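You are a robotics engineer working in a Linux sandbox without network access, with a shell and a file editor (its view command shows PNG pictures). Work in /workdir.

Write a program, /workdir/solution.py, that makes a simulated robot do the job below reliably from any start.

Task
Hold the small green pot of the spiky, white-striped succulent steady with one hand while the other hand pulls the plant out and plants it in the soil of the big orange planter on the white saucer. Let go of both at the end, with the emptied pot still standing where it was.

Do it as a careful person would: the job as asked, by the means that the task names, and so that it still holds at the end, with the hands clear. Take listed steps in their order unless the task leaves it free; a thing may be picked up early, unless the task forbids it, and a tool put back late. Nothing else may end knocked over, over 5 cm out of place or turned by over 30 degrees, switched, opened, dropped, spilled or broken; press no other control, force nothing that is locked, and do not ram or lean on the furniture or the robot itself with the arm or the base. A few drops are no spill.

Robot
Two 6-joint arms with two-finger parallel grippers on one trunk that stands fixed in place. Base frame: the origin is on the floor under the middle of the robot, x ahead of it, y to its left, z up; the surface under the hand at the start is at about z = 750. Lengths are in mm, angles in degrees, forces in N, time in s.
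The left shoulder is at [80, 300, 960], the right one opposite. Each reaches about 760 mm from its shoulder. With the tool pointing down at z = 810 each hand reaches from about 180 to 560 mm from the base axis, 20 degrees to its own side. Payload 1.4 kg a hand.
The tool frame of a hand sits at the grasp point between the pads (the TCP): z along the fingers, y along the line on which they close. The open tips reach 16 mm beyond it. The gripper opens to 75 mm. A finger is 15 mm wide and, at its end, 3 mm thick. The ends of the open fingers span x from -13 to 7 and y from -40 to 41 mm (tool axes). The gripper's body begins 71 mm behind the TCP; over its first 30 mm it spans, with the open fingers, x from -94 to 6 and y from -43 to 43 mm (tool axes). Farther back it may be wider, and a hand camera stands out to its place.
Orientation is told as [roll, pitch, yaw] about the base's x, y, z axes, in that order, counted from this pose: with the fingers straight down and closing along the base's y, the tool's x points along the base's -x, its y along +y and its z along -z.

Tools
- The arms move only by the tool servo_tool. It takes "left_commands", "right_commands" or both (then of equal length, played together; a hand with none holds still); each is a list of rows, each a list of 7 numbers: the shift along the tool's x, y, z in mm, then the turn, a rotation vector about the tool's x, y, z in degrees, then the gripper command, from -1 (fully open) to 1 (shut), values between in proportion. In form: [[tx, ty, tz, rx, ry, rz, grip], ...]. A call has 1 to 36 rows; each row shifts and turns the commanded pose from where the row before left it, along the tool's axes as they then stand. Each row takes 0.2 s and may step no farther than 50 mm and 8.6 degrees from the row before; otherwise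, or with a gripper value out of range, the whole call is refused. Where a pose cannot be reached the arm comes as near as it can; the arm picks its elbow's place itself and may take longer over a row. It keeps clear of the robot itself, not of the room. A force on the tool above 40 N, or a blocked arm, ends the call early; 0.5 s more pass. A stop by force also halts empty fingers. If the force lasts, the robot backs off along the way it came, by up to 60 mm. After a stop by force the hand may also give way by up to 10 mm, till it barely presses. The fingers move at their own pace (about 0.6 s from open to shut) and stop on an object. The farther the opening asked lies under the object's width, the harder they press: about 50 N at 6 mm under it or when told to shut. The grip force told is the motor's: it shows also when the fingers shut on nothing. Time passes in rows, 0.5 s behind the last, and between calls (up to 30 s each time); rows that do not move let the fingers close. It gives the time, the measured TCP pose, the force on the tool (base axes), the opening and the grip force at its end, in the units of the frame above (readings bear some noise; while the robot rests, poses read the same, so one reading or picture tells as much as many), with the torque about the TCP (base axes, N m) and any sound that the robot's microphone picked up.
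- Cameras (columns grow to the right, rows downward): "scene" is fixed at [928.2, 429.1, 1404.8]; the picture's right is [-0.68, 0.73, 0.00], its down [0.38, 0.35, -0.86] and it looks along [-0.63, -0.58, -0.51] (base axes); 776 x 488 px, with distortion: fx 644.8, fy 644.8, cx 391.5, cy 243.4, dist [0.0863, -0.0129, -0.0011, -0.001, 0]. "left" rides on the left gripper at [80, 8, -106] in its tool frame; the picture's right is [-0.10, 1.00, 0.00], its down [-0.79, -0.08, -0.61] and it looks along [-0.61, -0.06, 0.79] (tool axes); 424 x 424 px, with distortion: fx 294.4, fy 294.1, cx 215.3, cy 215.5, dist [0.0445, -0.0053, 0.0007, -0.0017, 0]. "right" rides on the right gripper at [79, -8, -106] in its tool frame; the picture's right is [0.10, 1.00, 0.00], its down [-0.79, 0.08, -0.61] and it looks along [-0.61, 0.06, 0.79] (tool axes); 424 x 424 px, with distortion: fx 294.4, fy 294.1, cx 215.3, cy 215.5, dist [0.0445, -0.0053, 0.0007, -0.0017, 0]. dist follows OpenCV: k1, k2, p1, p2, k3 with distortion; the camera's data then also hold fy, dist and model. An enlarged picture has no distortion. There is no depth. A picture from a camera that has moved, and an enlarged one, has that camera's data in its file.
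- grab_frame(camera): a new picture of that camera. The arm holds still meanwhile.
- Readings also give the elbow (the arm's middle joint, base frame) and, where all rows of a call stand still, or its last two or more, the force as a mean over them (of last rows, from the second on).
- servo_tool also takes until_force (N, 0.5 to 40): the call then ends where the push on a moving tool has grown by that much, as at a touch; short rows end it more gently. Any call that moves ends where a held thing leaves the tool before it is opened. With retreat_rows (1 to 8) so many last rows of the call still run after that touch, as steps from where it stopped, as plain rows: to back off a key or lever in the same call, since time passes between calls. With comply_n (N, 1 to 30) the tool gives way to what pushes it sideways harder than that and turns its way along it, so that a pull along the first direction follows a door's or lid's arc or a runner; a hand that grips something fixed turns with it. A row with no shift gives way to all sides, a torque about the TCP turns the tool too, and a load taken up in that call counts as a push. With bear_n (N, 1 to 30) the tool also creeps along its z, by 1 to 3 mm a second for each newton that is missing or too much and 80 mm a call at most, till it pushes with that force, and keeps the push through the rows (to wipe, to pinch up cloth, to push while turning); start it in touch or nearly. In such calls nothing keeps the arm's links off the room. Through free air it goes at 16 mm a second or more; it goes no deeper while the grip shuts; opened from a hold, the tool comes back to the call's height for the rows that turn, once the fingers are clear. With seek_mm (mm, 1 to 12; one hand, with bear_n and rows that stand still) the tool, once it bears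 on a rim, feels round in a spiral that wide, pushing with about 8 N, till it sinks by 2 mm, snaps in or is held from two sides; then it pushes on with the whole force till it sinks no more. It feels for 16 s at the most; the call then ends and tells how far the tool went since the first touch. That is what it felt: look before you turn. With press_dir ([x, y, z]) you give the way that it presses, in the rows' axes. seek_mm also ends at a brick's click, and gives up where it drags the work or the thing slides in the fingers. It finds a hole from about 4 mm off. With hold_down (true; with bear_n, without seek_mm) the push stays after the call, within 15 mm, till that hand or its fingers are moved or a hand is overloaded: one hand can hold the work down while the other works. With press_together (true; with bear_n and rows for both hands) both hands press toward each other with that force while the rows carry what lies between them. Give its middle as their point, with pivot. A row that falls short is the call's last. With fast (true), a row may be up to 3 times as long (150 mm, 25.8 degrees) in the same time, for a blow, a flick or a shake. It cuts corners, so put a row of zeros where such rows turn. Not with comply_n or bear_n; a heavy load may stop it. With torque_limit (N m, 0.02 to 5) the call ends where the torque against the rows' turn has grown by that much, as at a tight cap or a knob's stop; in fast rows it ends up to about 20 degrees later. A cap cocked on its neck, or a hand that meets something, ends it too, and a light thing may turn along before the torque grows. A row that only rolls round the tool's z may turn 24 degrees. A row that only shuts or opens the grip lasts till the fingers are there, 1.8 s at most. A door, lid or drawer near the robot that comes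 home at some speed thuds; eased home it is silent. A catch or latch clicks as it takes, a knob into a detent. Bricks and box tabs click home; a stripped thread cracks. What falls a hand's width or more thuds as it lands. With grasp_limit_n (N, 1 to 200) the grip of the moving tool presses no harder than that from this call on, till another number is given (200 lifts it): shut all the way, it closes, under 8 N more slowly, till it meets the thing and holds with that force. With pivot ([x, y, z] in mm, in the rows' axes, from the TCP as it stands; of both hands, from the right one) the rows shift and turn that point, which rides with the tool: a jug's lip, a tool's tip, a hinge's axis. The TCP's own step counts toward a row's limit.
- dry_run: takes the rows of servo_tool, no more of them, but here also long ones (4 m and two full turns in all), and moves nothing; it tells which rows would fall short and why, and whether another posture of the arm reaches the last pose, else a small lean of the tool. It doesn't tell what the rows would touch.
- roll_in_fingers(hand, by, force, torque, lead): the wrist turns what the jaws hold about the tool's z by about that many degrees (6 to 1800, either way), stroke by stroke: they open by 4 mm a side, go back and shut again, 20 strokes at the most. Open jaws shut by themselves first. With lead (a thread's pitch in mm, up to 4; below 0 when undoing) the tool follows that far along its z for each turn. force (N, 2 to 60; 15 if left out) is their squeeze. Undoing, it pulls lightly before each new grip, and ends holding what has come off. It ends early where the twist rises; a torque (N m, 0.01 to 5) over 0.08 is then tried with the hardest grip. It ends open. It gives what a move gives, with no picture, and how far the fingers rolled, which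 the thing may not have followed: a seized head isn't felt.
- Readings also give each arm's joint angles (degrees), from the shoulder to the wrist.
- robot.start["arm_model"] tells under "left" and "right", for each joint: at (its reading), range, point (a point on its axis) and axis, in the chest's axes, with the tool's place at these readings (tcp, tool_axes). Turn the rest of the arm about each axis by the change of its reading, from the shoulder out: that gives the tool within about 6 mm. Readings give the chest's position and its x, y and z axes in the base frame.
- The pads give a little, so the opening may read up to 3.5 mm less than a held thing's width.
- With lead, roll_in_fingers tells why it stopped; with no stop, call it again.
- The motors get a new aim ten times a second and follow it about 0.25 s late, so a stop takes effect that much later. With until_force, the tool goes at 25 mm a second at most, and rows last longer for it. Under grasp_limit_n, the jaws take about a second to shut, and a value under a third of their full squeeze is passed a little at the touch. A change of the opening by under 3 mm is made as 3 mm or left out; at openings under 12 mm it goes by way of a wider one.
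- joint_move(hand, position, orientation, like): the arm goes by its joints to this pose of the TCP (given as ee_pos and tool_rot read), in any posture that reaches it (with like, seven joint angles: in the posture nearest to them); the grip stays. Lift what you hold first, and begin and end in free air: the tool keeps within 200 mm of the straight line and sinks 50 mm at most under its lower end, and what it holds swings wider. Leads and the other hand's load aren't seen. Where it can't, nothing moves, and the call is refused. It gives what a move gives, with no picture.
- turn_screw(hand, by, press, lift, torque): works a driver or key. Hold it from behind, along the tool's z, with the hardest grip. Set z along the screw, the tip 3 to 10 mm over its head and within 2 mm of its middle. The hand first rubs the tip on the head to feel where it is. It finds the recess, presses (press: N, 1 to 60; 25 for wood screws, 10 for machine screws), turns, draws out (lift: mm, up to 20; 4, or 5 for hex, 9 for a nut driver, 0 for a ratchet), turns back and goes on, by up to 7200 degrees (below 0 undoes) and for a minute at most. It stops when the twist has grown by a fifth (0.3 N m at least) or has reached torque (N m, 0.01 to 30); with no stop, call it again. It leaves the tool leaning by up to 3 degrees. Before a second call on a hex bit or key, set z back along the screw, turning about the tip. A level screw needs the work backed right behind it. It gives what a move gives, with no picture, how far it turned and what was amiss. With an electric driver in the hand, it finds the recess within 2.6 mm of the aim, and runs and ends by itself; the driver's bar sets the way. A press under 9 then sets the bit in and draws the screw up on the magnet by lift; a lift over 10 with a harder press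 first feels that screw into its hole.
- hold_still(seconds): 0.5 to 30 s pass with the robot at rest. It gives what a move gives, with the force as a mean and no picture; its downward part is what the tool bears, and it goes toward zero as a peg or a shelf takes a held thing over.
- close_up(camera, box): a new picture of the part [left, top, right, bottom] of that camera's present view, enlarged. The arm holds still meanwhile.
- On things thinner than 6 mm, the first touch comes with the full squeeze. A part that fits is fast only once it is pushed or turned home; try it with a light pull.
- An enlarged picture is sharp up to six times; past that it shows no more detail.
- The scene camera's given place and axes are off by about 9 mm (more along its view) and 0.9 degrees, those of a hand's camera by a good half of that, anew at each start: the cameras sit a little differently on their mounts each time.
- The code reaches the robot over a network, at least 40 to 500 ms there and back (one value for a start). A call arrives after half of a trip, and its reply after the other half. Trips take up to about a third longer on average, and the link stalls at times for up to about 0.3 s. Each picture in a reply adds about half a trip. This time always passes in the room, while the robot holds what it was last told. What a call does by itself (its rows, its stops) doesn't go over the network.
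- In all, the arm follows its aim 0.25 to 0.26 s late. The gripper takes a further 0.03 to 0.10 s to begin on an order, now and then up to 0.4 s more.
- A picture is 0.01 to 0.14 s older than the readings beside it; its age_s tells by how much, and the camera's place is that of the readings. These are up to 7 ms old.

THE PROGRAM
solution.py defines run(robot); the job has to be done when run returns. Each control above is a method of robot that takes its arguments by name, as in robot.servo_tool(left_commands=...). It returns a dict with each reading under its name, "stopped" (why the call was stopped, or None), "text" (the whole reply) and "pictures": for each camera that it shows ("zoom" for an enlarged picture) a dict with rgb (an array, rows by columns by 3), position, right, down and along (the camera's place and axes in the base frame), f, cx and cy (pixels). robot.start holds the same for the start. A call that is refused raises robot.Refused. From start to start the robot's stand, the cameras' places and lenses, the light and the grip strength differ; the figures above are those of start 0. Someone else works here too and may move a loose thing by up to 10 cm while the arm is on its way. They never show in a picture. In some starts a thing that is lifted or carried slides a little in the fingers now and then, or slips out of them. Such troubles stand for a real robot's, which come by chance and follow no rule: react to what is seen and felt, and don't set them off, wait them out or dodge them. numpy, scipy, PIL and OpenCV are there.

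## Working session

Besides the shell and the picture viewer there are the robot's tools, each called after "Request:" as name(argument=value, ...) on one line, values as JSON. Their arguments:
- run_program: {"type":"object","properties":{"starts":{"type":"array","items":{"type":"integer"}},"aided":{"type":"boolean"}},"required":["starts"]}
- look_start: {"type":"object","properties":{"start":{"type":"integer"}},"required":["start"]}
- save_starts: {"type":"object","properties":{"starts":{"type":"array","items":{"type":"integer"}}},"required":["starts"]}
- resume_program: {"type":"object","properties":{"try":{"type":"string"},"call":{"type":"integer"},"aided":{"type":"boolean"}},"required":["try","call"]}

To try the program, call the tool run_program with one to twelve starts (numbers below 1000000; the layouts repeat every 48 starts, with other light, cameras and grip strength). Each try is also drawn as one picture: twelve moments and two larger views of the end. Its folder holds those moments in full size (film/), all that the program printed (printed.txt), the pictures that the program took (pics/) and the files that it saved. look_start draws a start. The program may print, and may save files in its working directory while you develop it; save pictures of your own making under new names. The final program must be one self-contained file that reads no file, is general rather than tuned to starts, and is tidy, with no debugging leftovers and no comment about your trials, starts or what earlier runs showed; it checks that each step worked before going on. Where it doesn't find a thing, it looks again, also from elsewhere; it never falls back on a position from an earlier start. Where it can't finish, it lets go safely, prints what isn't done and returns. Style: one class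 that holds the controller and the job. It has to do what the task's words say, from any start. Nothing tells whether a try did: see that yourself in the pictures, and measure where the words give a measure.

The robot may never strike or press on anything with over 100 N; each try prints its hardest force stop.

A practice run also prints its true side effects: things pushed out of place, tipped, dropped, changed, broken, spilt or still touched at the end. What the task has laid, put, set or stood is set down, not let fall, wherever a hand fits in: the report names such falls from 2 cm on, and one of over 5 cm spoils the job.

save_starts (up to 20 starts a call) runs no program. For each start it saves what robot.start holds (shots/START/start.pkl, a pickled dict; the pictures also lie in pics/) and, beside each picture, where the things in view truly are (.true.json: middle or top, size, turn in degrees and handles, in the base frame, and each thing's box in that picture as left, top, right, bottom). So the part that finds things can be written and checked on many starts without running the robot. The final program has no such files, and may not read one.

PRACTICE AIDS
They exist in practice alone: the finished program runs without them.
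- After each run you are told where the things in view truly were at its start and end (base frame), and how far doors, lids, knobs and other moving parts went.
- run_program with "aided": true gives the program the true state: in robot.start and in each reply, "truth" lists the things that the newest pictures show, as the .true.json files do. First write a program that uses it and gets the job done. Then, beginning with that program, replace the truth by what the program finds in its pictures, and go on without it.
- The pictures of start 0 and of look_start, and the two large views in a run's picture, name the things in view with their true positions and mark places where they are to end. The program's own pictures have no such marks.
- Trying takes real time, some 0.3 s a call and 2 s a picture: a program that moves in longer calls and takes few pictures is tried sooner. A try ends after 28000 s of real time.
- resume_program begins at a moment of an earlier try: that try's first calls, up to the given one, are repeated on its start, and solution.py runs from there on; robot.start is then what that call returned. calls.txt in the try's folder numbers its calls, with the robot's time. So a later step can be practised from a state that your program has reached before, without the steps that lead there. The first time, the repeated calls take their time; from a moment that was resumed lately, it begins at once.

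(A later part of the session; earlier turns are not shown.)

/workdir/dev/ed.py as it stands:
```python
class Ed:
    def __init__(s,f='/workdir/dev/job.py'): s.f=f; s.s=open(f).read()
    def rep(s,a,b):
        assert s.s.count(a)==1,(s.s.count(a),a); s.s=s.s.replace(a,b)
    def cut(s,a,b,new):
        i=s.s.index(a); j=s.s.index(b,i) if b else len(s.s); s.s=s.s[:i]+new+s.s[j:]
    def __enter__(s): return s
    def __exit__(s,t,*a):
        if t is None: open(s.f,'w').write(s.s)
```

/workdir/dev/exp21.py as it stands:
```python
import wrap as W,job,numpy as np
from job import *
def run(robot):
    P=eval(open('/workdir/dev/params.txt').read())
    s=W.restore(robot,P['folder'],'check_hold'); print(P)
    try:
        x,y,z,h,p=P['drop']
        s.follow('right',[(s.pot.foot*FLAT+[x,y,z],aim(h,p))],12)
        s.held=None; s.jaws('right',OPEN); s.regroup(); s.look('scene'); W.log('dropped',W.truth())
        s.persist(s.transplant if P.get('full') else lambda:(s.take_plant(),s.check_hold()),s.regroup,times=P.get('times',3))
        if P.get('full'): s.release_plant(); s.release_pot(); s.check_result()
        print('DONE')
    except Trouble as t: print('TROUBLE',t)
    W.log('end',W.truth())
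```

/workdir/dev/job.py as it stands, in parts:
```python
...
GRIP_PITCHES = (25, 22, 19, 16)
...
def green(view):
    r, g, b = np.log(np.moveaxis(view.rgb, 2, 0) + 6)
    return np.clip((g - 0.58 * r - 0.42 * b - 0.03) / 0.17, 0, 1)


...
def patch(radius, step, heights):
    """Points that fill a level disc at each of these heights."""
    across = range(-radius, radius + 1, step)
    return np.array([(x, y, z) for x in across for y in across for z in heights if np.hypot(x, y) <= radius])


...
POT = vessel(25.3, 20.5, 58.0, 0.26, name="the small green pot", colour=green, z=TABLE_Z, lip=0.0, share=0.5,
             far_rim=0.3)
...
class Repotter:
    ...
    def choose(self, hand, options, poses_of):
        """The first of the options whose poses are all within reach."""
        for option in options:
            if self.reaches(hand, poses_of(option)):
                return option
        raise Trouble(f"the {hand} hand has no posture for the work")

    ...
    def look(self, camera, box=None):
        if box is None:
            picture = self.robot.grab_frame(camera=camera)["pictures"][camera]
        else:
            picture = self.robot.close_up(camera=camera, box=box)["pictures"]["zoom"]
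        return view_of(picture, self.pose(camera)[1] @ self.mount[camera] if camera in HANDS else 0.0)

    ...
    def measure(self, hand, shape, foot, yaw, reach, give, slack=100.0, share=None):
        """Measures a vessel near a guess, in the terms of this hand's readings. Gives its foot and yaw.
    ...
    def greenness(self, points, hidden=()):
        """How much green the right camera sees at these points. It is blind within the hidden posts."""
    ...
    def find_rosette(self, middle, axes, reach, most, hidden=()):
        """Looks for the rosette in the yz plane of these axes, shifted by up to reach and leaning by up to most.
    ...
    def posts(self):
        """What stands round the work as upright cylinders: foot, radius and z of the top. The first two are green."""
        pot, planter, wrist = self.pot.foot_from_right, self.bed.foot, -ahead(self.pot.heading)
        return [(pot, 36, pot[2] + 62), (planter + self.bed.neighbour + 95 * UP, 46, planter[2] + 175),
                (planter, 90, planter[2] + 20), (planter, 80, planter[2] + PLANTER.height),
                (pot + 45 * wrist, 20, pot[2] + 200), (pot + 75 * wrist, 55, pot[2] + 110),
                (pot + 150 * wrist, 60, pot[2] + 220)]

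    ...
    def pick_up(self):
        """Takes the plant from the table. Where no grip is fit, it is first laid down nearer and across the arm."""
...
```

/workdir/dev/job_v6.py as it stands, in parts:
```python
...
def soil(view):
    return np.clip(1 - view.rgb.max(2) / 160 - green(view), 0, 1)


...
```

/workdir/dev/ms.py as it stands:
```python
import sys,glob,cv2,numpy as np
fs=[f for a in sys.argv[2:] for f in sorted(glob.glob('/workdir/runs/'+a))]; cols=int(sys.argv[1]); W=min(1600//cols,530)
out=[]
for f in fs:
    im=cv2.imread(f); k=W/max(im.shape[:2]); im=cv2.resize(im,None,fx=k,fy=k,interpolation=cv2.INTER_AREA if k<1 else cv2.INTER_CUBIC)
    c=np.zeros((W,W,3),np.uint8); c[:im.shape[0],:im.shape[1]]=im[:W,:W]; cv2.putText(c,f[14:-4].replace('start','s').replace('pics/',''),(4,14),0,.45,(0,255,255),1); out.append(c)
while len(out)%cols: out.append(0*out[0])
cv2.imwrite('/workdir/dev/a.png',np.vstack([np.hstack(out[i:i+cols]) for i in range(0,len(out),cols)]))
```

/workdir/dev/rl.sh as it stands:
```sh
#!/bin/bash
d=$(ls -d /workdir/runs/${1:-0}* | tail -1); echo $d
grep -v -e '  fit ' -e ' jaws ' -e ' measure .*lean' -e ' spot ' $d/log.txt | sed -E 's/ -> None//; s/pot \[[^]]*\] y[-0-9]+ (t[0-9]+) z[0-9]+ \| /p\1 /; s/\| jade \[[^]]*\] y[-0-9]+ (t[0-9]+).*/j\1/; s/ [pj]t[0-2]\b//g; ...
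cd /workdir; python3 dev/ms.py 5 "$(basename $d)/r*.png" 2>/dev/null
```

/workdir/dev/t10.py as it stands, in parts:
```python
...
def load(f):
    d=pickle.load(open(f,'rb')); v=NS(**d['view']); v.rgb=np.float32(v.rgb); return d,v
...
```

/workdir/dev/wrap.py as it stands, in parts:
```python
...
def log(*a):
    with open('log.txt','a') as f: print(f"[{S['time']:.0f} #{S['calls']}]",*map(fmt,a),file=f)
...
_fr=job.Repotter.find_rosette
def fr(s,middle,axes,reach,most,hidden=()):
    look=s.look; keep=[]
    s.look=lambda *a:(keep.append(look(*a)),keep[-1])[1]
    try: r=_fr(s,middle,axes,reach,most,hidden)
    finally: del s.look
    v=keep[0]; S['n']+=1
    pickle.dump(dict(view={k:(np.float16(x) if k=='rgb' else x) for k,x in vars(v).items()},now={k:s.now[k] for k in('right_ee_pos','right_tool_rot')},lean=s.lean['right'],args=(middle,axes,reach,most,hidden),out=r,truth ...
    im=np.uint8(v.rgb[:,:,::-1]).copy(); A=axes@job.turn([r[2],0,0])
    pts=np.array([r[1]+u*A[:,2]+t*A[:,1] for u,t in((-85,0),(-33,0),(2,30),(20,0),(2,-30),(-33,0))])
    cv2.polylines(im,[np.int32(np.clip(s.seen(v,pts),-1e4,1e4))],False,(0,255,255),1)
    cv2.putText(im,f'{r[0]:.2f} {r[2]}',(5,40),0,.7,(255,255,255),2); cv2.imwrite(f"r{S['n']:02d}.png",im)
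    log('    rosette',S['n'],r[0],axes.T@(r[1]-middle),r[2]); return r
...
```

```bash
cd /workdir/dev; ./rl.sh | grep -v -e regroup
```

```text
/workdir/runs/082_start2004
[105 #71] dropped plant [622 58 774] y-61 t83 z738
[122 #80] rosette 5 0.57 [0. 75. 194.] -153
[122 #81] find_fallen -> ([628.3 95. 787.6] 84.00) plant [622 58 774] y-61 t83 z738
[132 #86] size_up -> ([681.9 84.3 787.6] h6) plant [622 58 774] y-61 t83 z738
[132 #86] plan_grip RAISED Trouble('the right hand has no posture for the work') plant [622 58 774] y-61 t83 z738
[132 #86] pick_up RAISED Trouble('the right hand has no posture for the work') plant [622 58 774] y-61 t83 z738
[169 #97] rosette 11 0.58 [0. 76. 194.] -153
[169 #98] find_fallen -> ([628.3 96. 787.9] 84.00) plant [622 58 774] y-61 t83 z738
[179 #102] size_up -> ([681.7 84.7 787.9] h5) plant [622 58 774] y-61 t83 z738
[179 #102] plan_grip RAISED Trouble('the right hand has no posture for the work') plant [622 58 774] y-61 t83 z738
[179 #102] pick_up RAISED Trouble('the right hand has no posture for the work') plant [622 58 774] y-61 t83 z738
[215 #113] rosette 17 0.63 [0. 75. 193.] -153
[215 #114] find_fallen -> ([627.3 95. 788.3] 84.00) plant [622 58 774] y-61 t83 z738
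[225 #119] size_up -> ([681. 84.6 788.3] h6) plant [622 58 774] y-61 t83 z738
[225 #119] plan_grip RAISED Trouble('the right hand has no posture for the work') plant [622 58 774] y-61 t83 z738
[225 #119] pick_up RAISED Trouble('the right hand has no posture for the work') plant [622 58 774] y-61 t83 z738
[225 #119] end plant [622 58 774] y-61 t83 z738
```

View /workdir/dev/a.png

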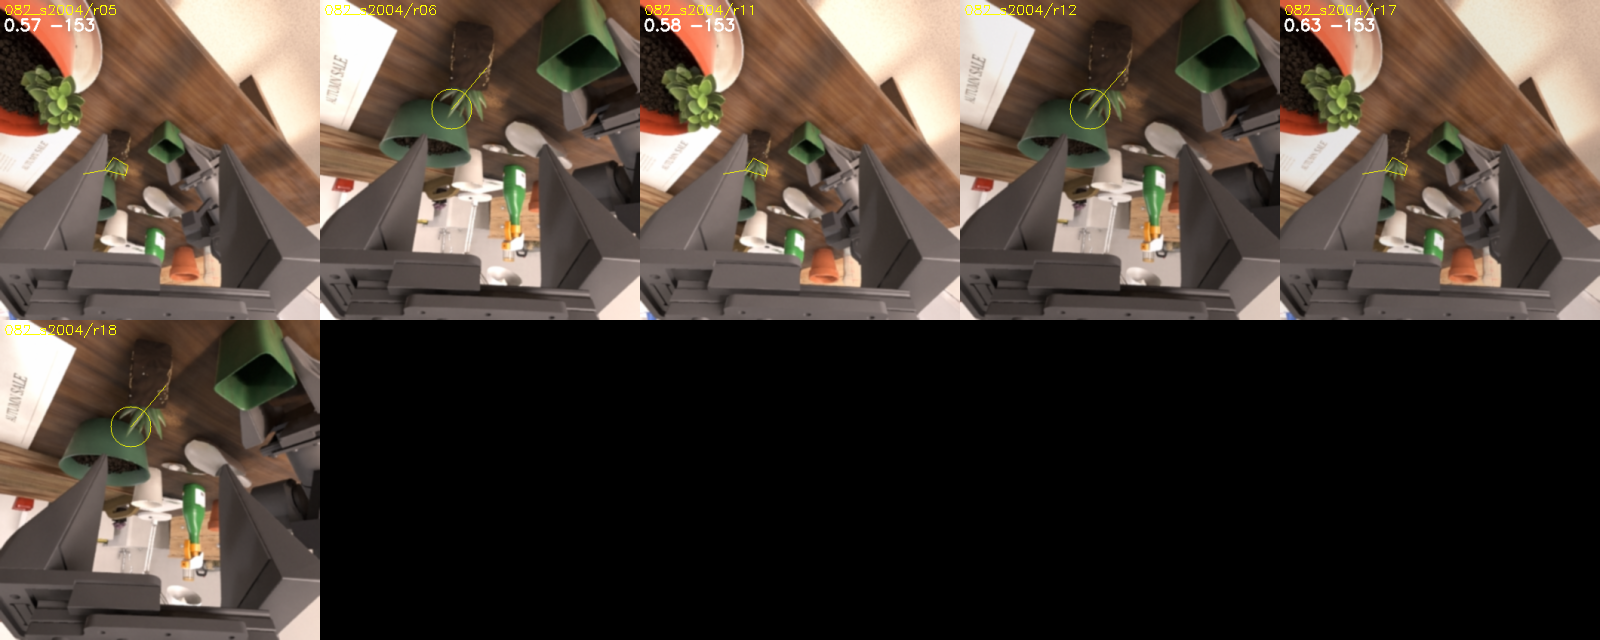

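```bash
cd /workdir/dev; cat > leaf.py <<'EOF'
import pickle,glob,sys
from job import *
def leafy(view,k=0.05):
    g=green(view); light=np.log(view.rgb[...,1]+10)
    fine=np.abs(light-cv2.GaussianBlur(light,(0,0),2.5))
    inner=cv2.erode(g,np.ones((1,1)))
    rough=cv2.medianBlur(fine,5); rough=cv2.GaussianBlur(rough,(0,0),2.5)
    return g*np.clip(rough/k-0.35,0,1)
if __name__=='__main__':
    out=[]
    for f in [f for a in sys.argv[1:] for f in sorted(glob.glob('../runs/'+a))]:
        d=pickle.load(open(f,'rb')); v=SimpleNamespace(**(d['views'][-1] if 'views' in d else d['view'])); v.rgb=np.float32(v.rgb)
        out.append(np.vstack([np.uint8(v.rgb[:280,:,::-1])]+[np.dstack([np.uint8(255*i[:280])]*3) for i in(green(v),leafy(v))]))
    cv2.imwrite('a.png',np.hstack(out))
EOF
python leaf.py '081*/u09.pkl' '081*/u16.pkl' '082*/u06.pkl' '080*/r09.pkl'
```

```text
(no output)
```

View /workdir/dev/a.png

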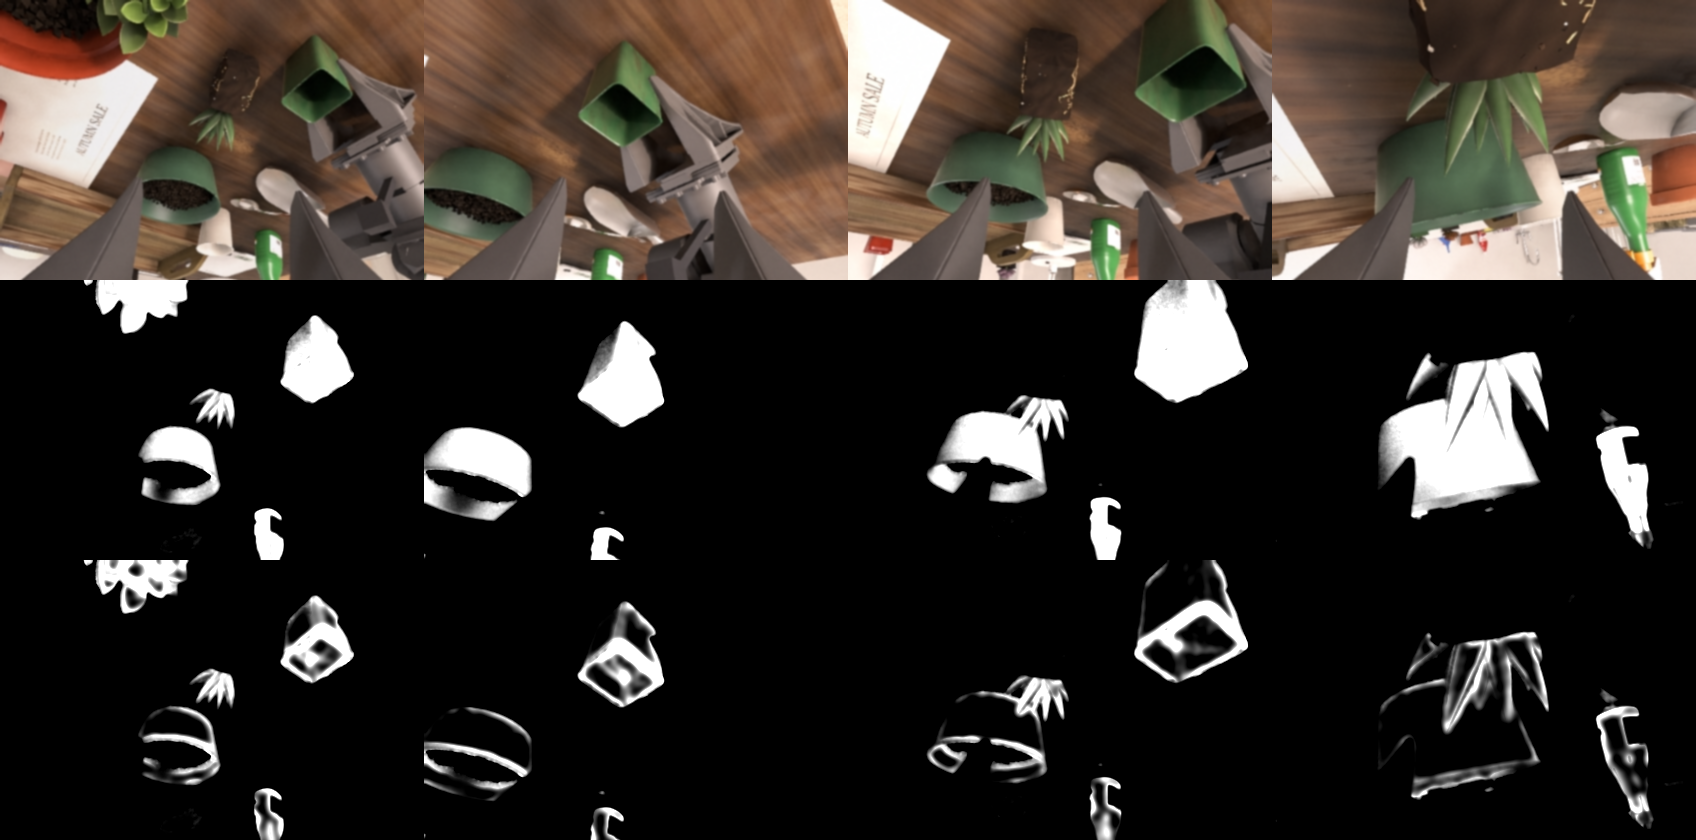

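```bash
cd /workdir/dev; cat > e4.py <<'EOF'
from ed import Ed
with Ed() as e:
    e.rep('''def orange(view):''','''def leafy(view):
    """Green that is rich in detail, unlike the wall of a tub."""
    light = np.log(view.rgb[..., 1] + 10)
    detail = cv2.medianBlur(np.abs(light - cv2.GaussianBlur(light, (0, 0), 2.5)), 5)
    return green(view) * np.clip(cv2.GaussianBlur(detail, (0, 0), 2.5) / 0.05 - 0.35, 0, 1)


def orange(view):''')
    e.rep('''    def greenness(self, points, hidden=()):
        """How much green the right camera sees at these points. It is blind within the hidden posts."""
        view = self.look("right")
        image = green(view)
        for foot, radius, top in hidden:
''','''    def greenness(self, points, fallen=False):
        """How much green the right camera sees at these points. For a fallen plant only stray leaves count."""
        view = self.look("right")
        image = leafy(view) if fallen else green(view)
        for foot, radius, top in self.posts()[:2] if fallen else ():
''')
    e.rep("def find_rosette(self, middle, axes, reach, most, hidden=()):","def find_rosette(self, middle, axes, reach, most, fallen=False):")
    e.rep("self.greenness(plane, hidden), []","self.greenness(plane, fallen), []")
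    e.rep("200, 180, self.posts()[:2])","200, 180, fallen=True)")
    e.rep("self.greenness(plane, self.posts()[:2])","self.greenness(plane, fallen=True)")
EOF
python e4.py; sed -i 's/def fr(s,middle,axes,reach,most,hidden=()):/def fr(s,middle,axes,reach,most,fallen=False):\n    hidden=fallen/' wrap.py; python -c "import job, wrap"; echo "dict(folder='070_start2004',drop=(-45,-80,940,40,0),full=True,times=2)" > params.txt
```

```text
(no output)
```

Request:
resume_program(try="070_start2004", call=66, aided=true)

```text
start 2004: the program ran to its end; ended at 126 s after 17 calls; force stops 0; side effects: pot spare is still touched; haworthia was dropped, not set down; picture: runs/083_start2004/film.png
truly, at the start (base frame, mm): zebra haworthia nursery pot middle [510.0, 100.0, 779.0], turned -90.0 degrees; zebra haworthia middle [510.0, 98.0, 806.0], turned -90.0 degrees; terracotta-coloured planter middle [515.0, -149.0, 815.0], turned -90.0 degrees; jade crassula middle [472.0, -101.0, 841.0], turned -90.0 degrees; white saucer middle [510.0, -150.0, 761.0], turned -90.0 degrees; metal scoop middle [695.0, 300.0, 771.0], turned 82.0 degrees; dusty empty nursery pot middle [734.0, -408.0, 773.0], turned -82.0 degrees; spoon middle [772.0, 300.0, 759.0], turned -84.0 degrees; green echeveria nursery pot middle [809.0, -179.0, 779.0], turned -89.0 degrees; watering jug middle [735.0, 585.0, 822.0], turned 110.0 degrees; potting mix tub middle [775.0, 85.0, 785.0], turned -90.0 degrees
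truly, at the end (base frame, mm): zebra haworthia nursery pot middle [513.0, 99.0, 779.0], turned -90.0 degrees; zebra haworthia middle [499.0, 58.0, 807.0], turned -74.0 degrees; jade crassula middle [472.0, -101.0, 841.0], turned -90.0 degrees; terracotta-coloured planter middle [515.0, -149.0, 815.0], turned -90.0 degrees; white saucer middle [510.0, -150.0, 761.0], turned -90.0 degrees; metal scoop middle [695.0, 300.0, 771.0], turned 82.0 degrees; potting mix tub middle [775.0, 85.0, 785.0], turned -90.0 degrees; spoon middle [772.0, 300.0, 759.0], turned -84.0 degrees; gravel cup middle [865.0, 230.0, 793.0], turned -90.0 degrees
{'folder': '070_start2004', 'drop': (-45, -80, 940, 40, 0), 'full': True, 'times': 2}
Trying again: the right hand doesn't see the small green pot.
TROUBLE the right hand doesn't see the small green pot
```

```bash
cd /workdir/dev; ./rl.sh | grep -v -e regroup
```

```text
/workdir/runs/083_start2004
[106 #71] dropped plant [499 58 807] y-74 t40 z739
[114 #76] measure RAISED Trouble("the right hand doesn't see the small green pot") plant [499 58 807] y-74 t40 z739
[125 #83] measure RAISED Trouble("the right hand doesn't see the small green pot") plant [499 58 807] y-74 t40 z739
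[125 #83] end plant [499 58 807] y-74 t40 z739
```

View /workdir/dev/a.png

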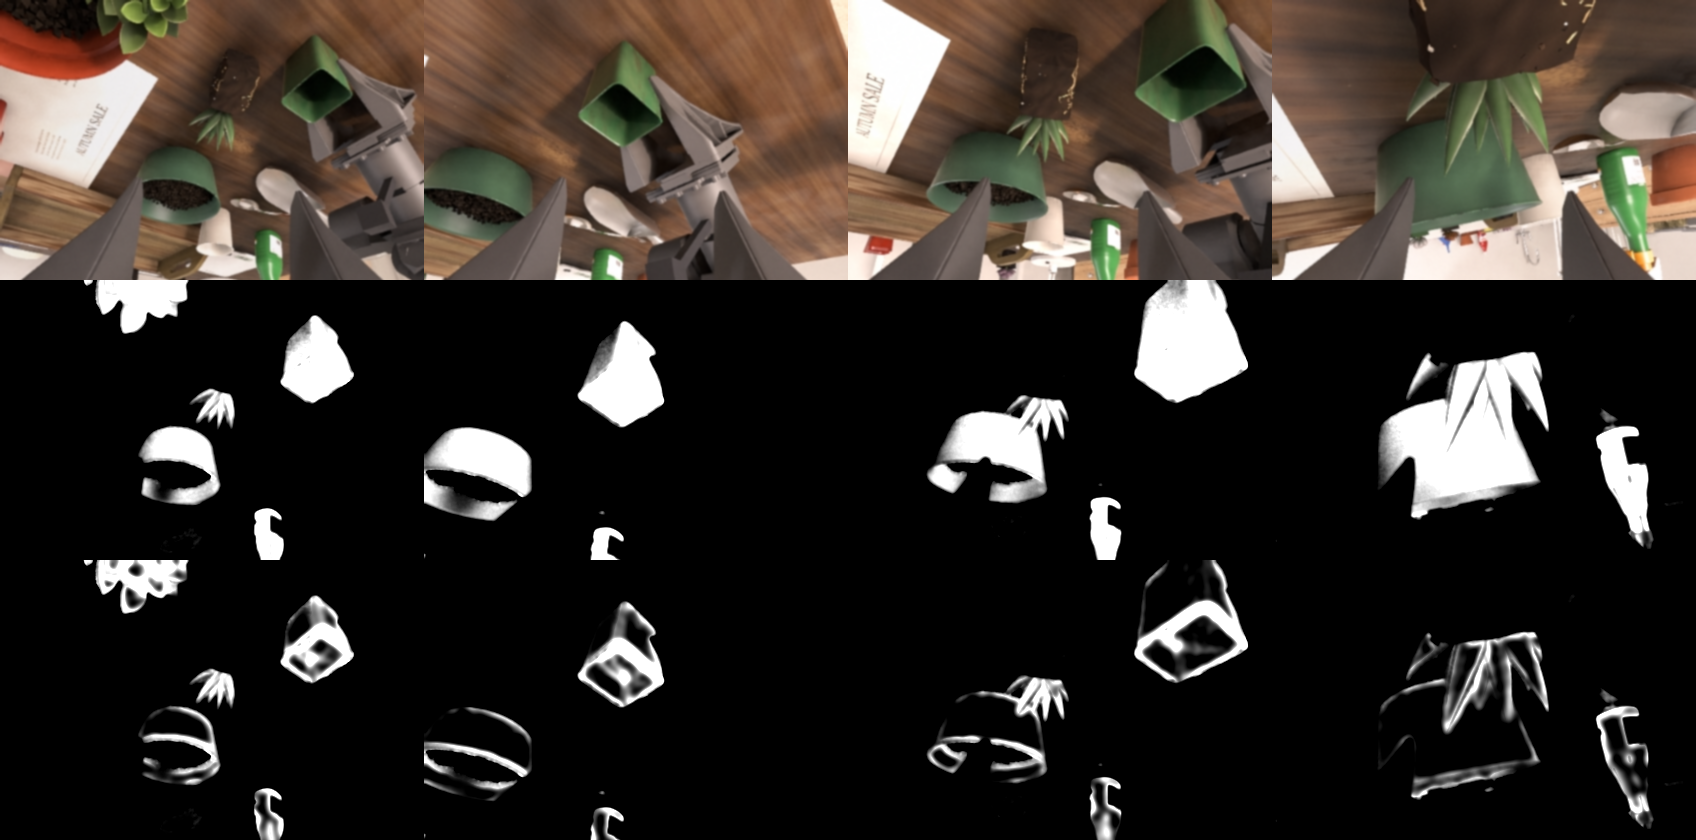

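```bash
cd /workdir/dev; cat > e5.py <<'EOF'
from ed import Ed
with Ed() as e:
    e.cut('''        foot, yaw = self.measure("right", POT, foot, yaw, 45, 3)''','''        pitch = self.choose("right", GRIP_PITCHES''','''        if self.pulled and self.pot_is_empty(facing[:, 0]):
            return self.pick_up()
        foot, yaw = self.measure("right", POT, foot, yaw, 45, 3)
        self.pot.foot_from_right = foot
''')
    e.rep('''    def take_plant(self):
        """Takes the plant out of its pot, or from the table if it has slipped and the pot's mouth shows no soil."""
''','''    def pot_is_empty(self, forward):
        """Whether the right camera sees the pot's green inside in its mouth, rather than soil."""
        with suppress(Trouble):
            self.pot.foot_from_right, _ = self.measure("right", POT, self.pot.foot_from_right, self.pot.yaw, 20, 3)
        return self.greenness(self.pot.foot_from_right - 10 * forward + patch(12, 2, [POT.height])).mean() > 0.65

    def take_plant(self):
        """Takes the plant out of its pot, or from the table if it has slipped and didn't drop back in."""
''')
EOF
python e5.py; python - <<'EOF'
s=open('exp21.py').read()
s=s.replace("print(P)\n","print(P); s.pot.foot_from_right=s.pot.foot+[0,15,8]\n")
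open('exp21.py','w').write(s)
EOF
python -c "import job, wrap"; echo "dict(folder='070_start2004',drop=(-30,-95,965,40,10),full=True,times=2)" > params.txt
```

```text
(no output)
```

Request:
resume_program(try="070_start2004", call=66, aided=true)

```text
start 2004: the program ran to its end; ended at 197 s after 52 calls; force stops 0; side effects: pot spare is still touched; haworthia was dropped, not set down; picture: runs/084_start2004/film.png
truly, at the start (base frame, mm): zebra haworthia nursery pot middle [510.0, 100.0, 779.0], turned -90.0 degrees; zebra haworthia middle [510.0, 98.0, 806.0], turned -90.0 degrees; terracotta-coloured planter middle [515.0, -149.0, 815.0], turned -90.0 degrees; jade crassula middle [472.0, -101.0, 841.0], turned -90.0 degrees; white saucer middle [510.0, -150.0, 761.0], turned -90.0 degrees; metal scoop middle [695.0, 300.0, 771.0], turned 82.0 degrees; dusty empty nursery pot middle [734.0, -408.0, 773.0], turned -82.0 degrees; spoon middle [772.0, 300.0, 759.0], turned -84.0 degrees; green echeveria nursery pot middle [809.0, -179.0, 779.0], turned -89.0 degrees; watering jug middle [735.0, 585.0, 822.0], turned 110.0 degrees; potting mix tub middle [775.0, 85.0, 785.0], turned -90.0 degrees
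truly, at the end (base frame, mm): zebra haworthia nursery pot middle [513.0, 99.0, 780.0], turned -90.0 degrees; zebra haworthia middle [567.0, 67.0, 774.0], turned -49.0 degrees; jade crassula middle [472.0, -101.0, 841.0], turned -90.0 degrees; terracotta-coloured planter middle [515.0, -149.0, 815.0], turned -90.0 degrees; white saucer middle [510.0, -150.0, 761.0], turned -90.0 degrees; potting mix tub middle [775.0, 85.0, 785.0], turned -90.0 degrees; metal scoop middle [695.0, 300.0, 771.0], turned 82.0 degrees; spoon middle [772.0, 300.0, 759.0], turned -84.0 degrees; gravel cup middle [865.0, 230.0, 793.0], turned -90.0 degrees
{'folder': '070_start2004', 'drop': (-30, -95, 965, 40, 10), 'full': True, 'times': 2}
Trying again: the right hand didn't get hold of the plant.
TROUBLE the right hand didn't get hold of the plant
```

```bash
cd /workdir/dev; ./rl.sh | grep -v -e regroup
```

```text
/workdir/runs/084_start2004
[104 #71] dropped plant [567 67 774] y-49 t83 z738
[120 #80] rosette 5 0.73 [0. 73. 154.] 6
[120 #81] find_fallen -> ([534.5 59.2 843.6] 0.00) plant [567 67 774] y-49 t83 z738
[129 #85] size_up -> ([543.1 62.9 843.6] R[0. 0. 36.9]) plant [567 67 774] y-49 t83 z738
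[129 #85] plan_grip -> grip p45 fit=True z[0.57 0.42 -0.71] y[-0.6 0.8 0.0] 
[146 #92] shut_on RAISED Trouble("the right hand didn't get hold of the plant") plant [567 67 774] y-49 t83 z738
[146 #93] take_up RAISED Trouble("the right hand didn't get hold of the plant") plant [567 67 774] y-49 t83 z738
[146 #93] pick_up RAISED Trouble("the right hand didn't get hold of the plant") plant [567 67 774] y-49 t83 z738
[169 #104] rosette 12 0.74 [0. 73. 153.] 3
[169 #105] find_fallen -> ([533.5 59.3 843.7] 0.00) plant [567 67 774] y-49 t83 z738
[180 #110] size_up -> ([542.6 62.8 843.7] R[0. 0. 36.9]) plant [567 67 774] y-49 t83 z738
[180 #110] plan_grip -> grip p45 fit=True z[0.57 0.42 -0.71] y[-0.6 0.8 0.0] 
[197 #117] shut_on RAISED Trouble("the right hand didn't get hold of the plant") plant [567 67 774] y-49 t83 z738
[197 #118] take_up RAISED Trouble("the right hand didn't get hold of the plant") plant [567 67 774] y-49 t83 z738
[197 #118] pick_up RAISED Trouble("the right hand didn't get hold of the plant") plant [567 67 774] y-49 t83 z738
[197 #118] end plant [567 67 774] y-49 t83 z738
```

```bash
cd /workdir; ls dev | head -80; wc -l dev/job.py dev/solution_v9.py; cat solution.py
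```

```text
__pycache__
a.png
cam.py
core.py
count.txt
cover.py
dbg.py
e1.py
e2.py
e3.py
e4.py
e5.py
ed.py
exp1.py
exp10.py
exp11.py
exp12.py
exp13.py
exp14.py
exp15.py
exp16.py
exp17.py
exp18.py
exp19.py
exp2.py
exp20.py
exp21.py
exp3.py
exp4.py
exp5.py
exp6.py
exp7.py
exp8.py
exp9.py
fan.py
ff.py
folder.txt
g2.py
geo.py
jerr.py
job.py
job_v1.py
job_v2.py
job_v3.py
job_v4.py
job_v5.py
job_v6.py
job_v7.py
job_v8.py
job_v9.py
kin.py
l15.sh
lead.py
leaf.py
lg.sh
lib.py
m0.png
mont.py
ms.py
mv.sh
osc.py
params.txt
pm.sh
potfit.py
ps.py
rl.sh
sheet.py
sm.sh
solution_v9.py
t1.py
t10.py
t11.py
t12.py
t13.py
t14.py
t15.py
t16.py
t2.py
t3.py
t4.py
 1002 dev/job.py
  961 dev/solution_v9.py
 1963 total
import sys; sys.path.insert(0,'/workdir/dev')
from exp21 import run
```

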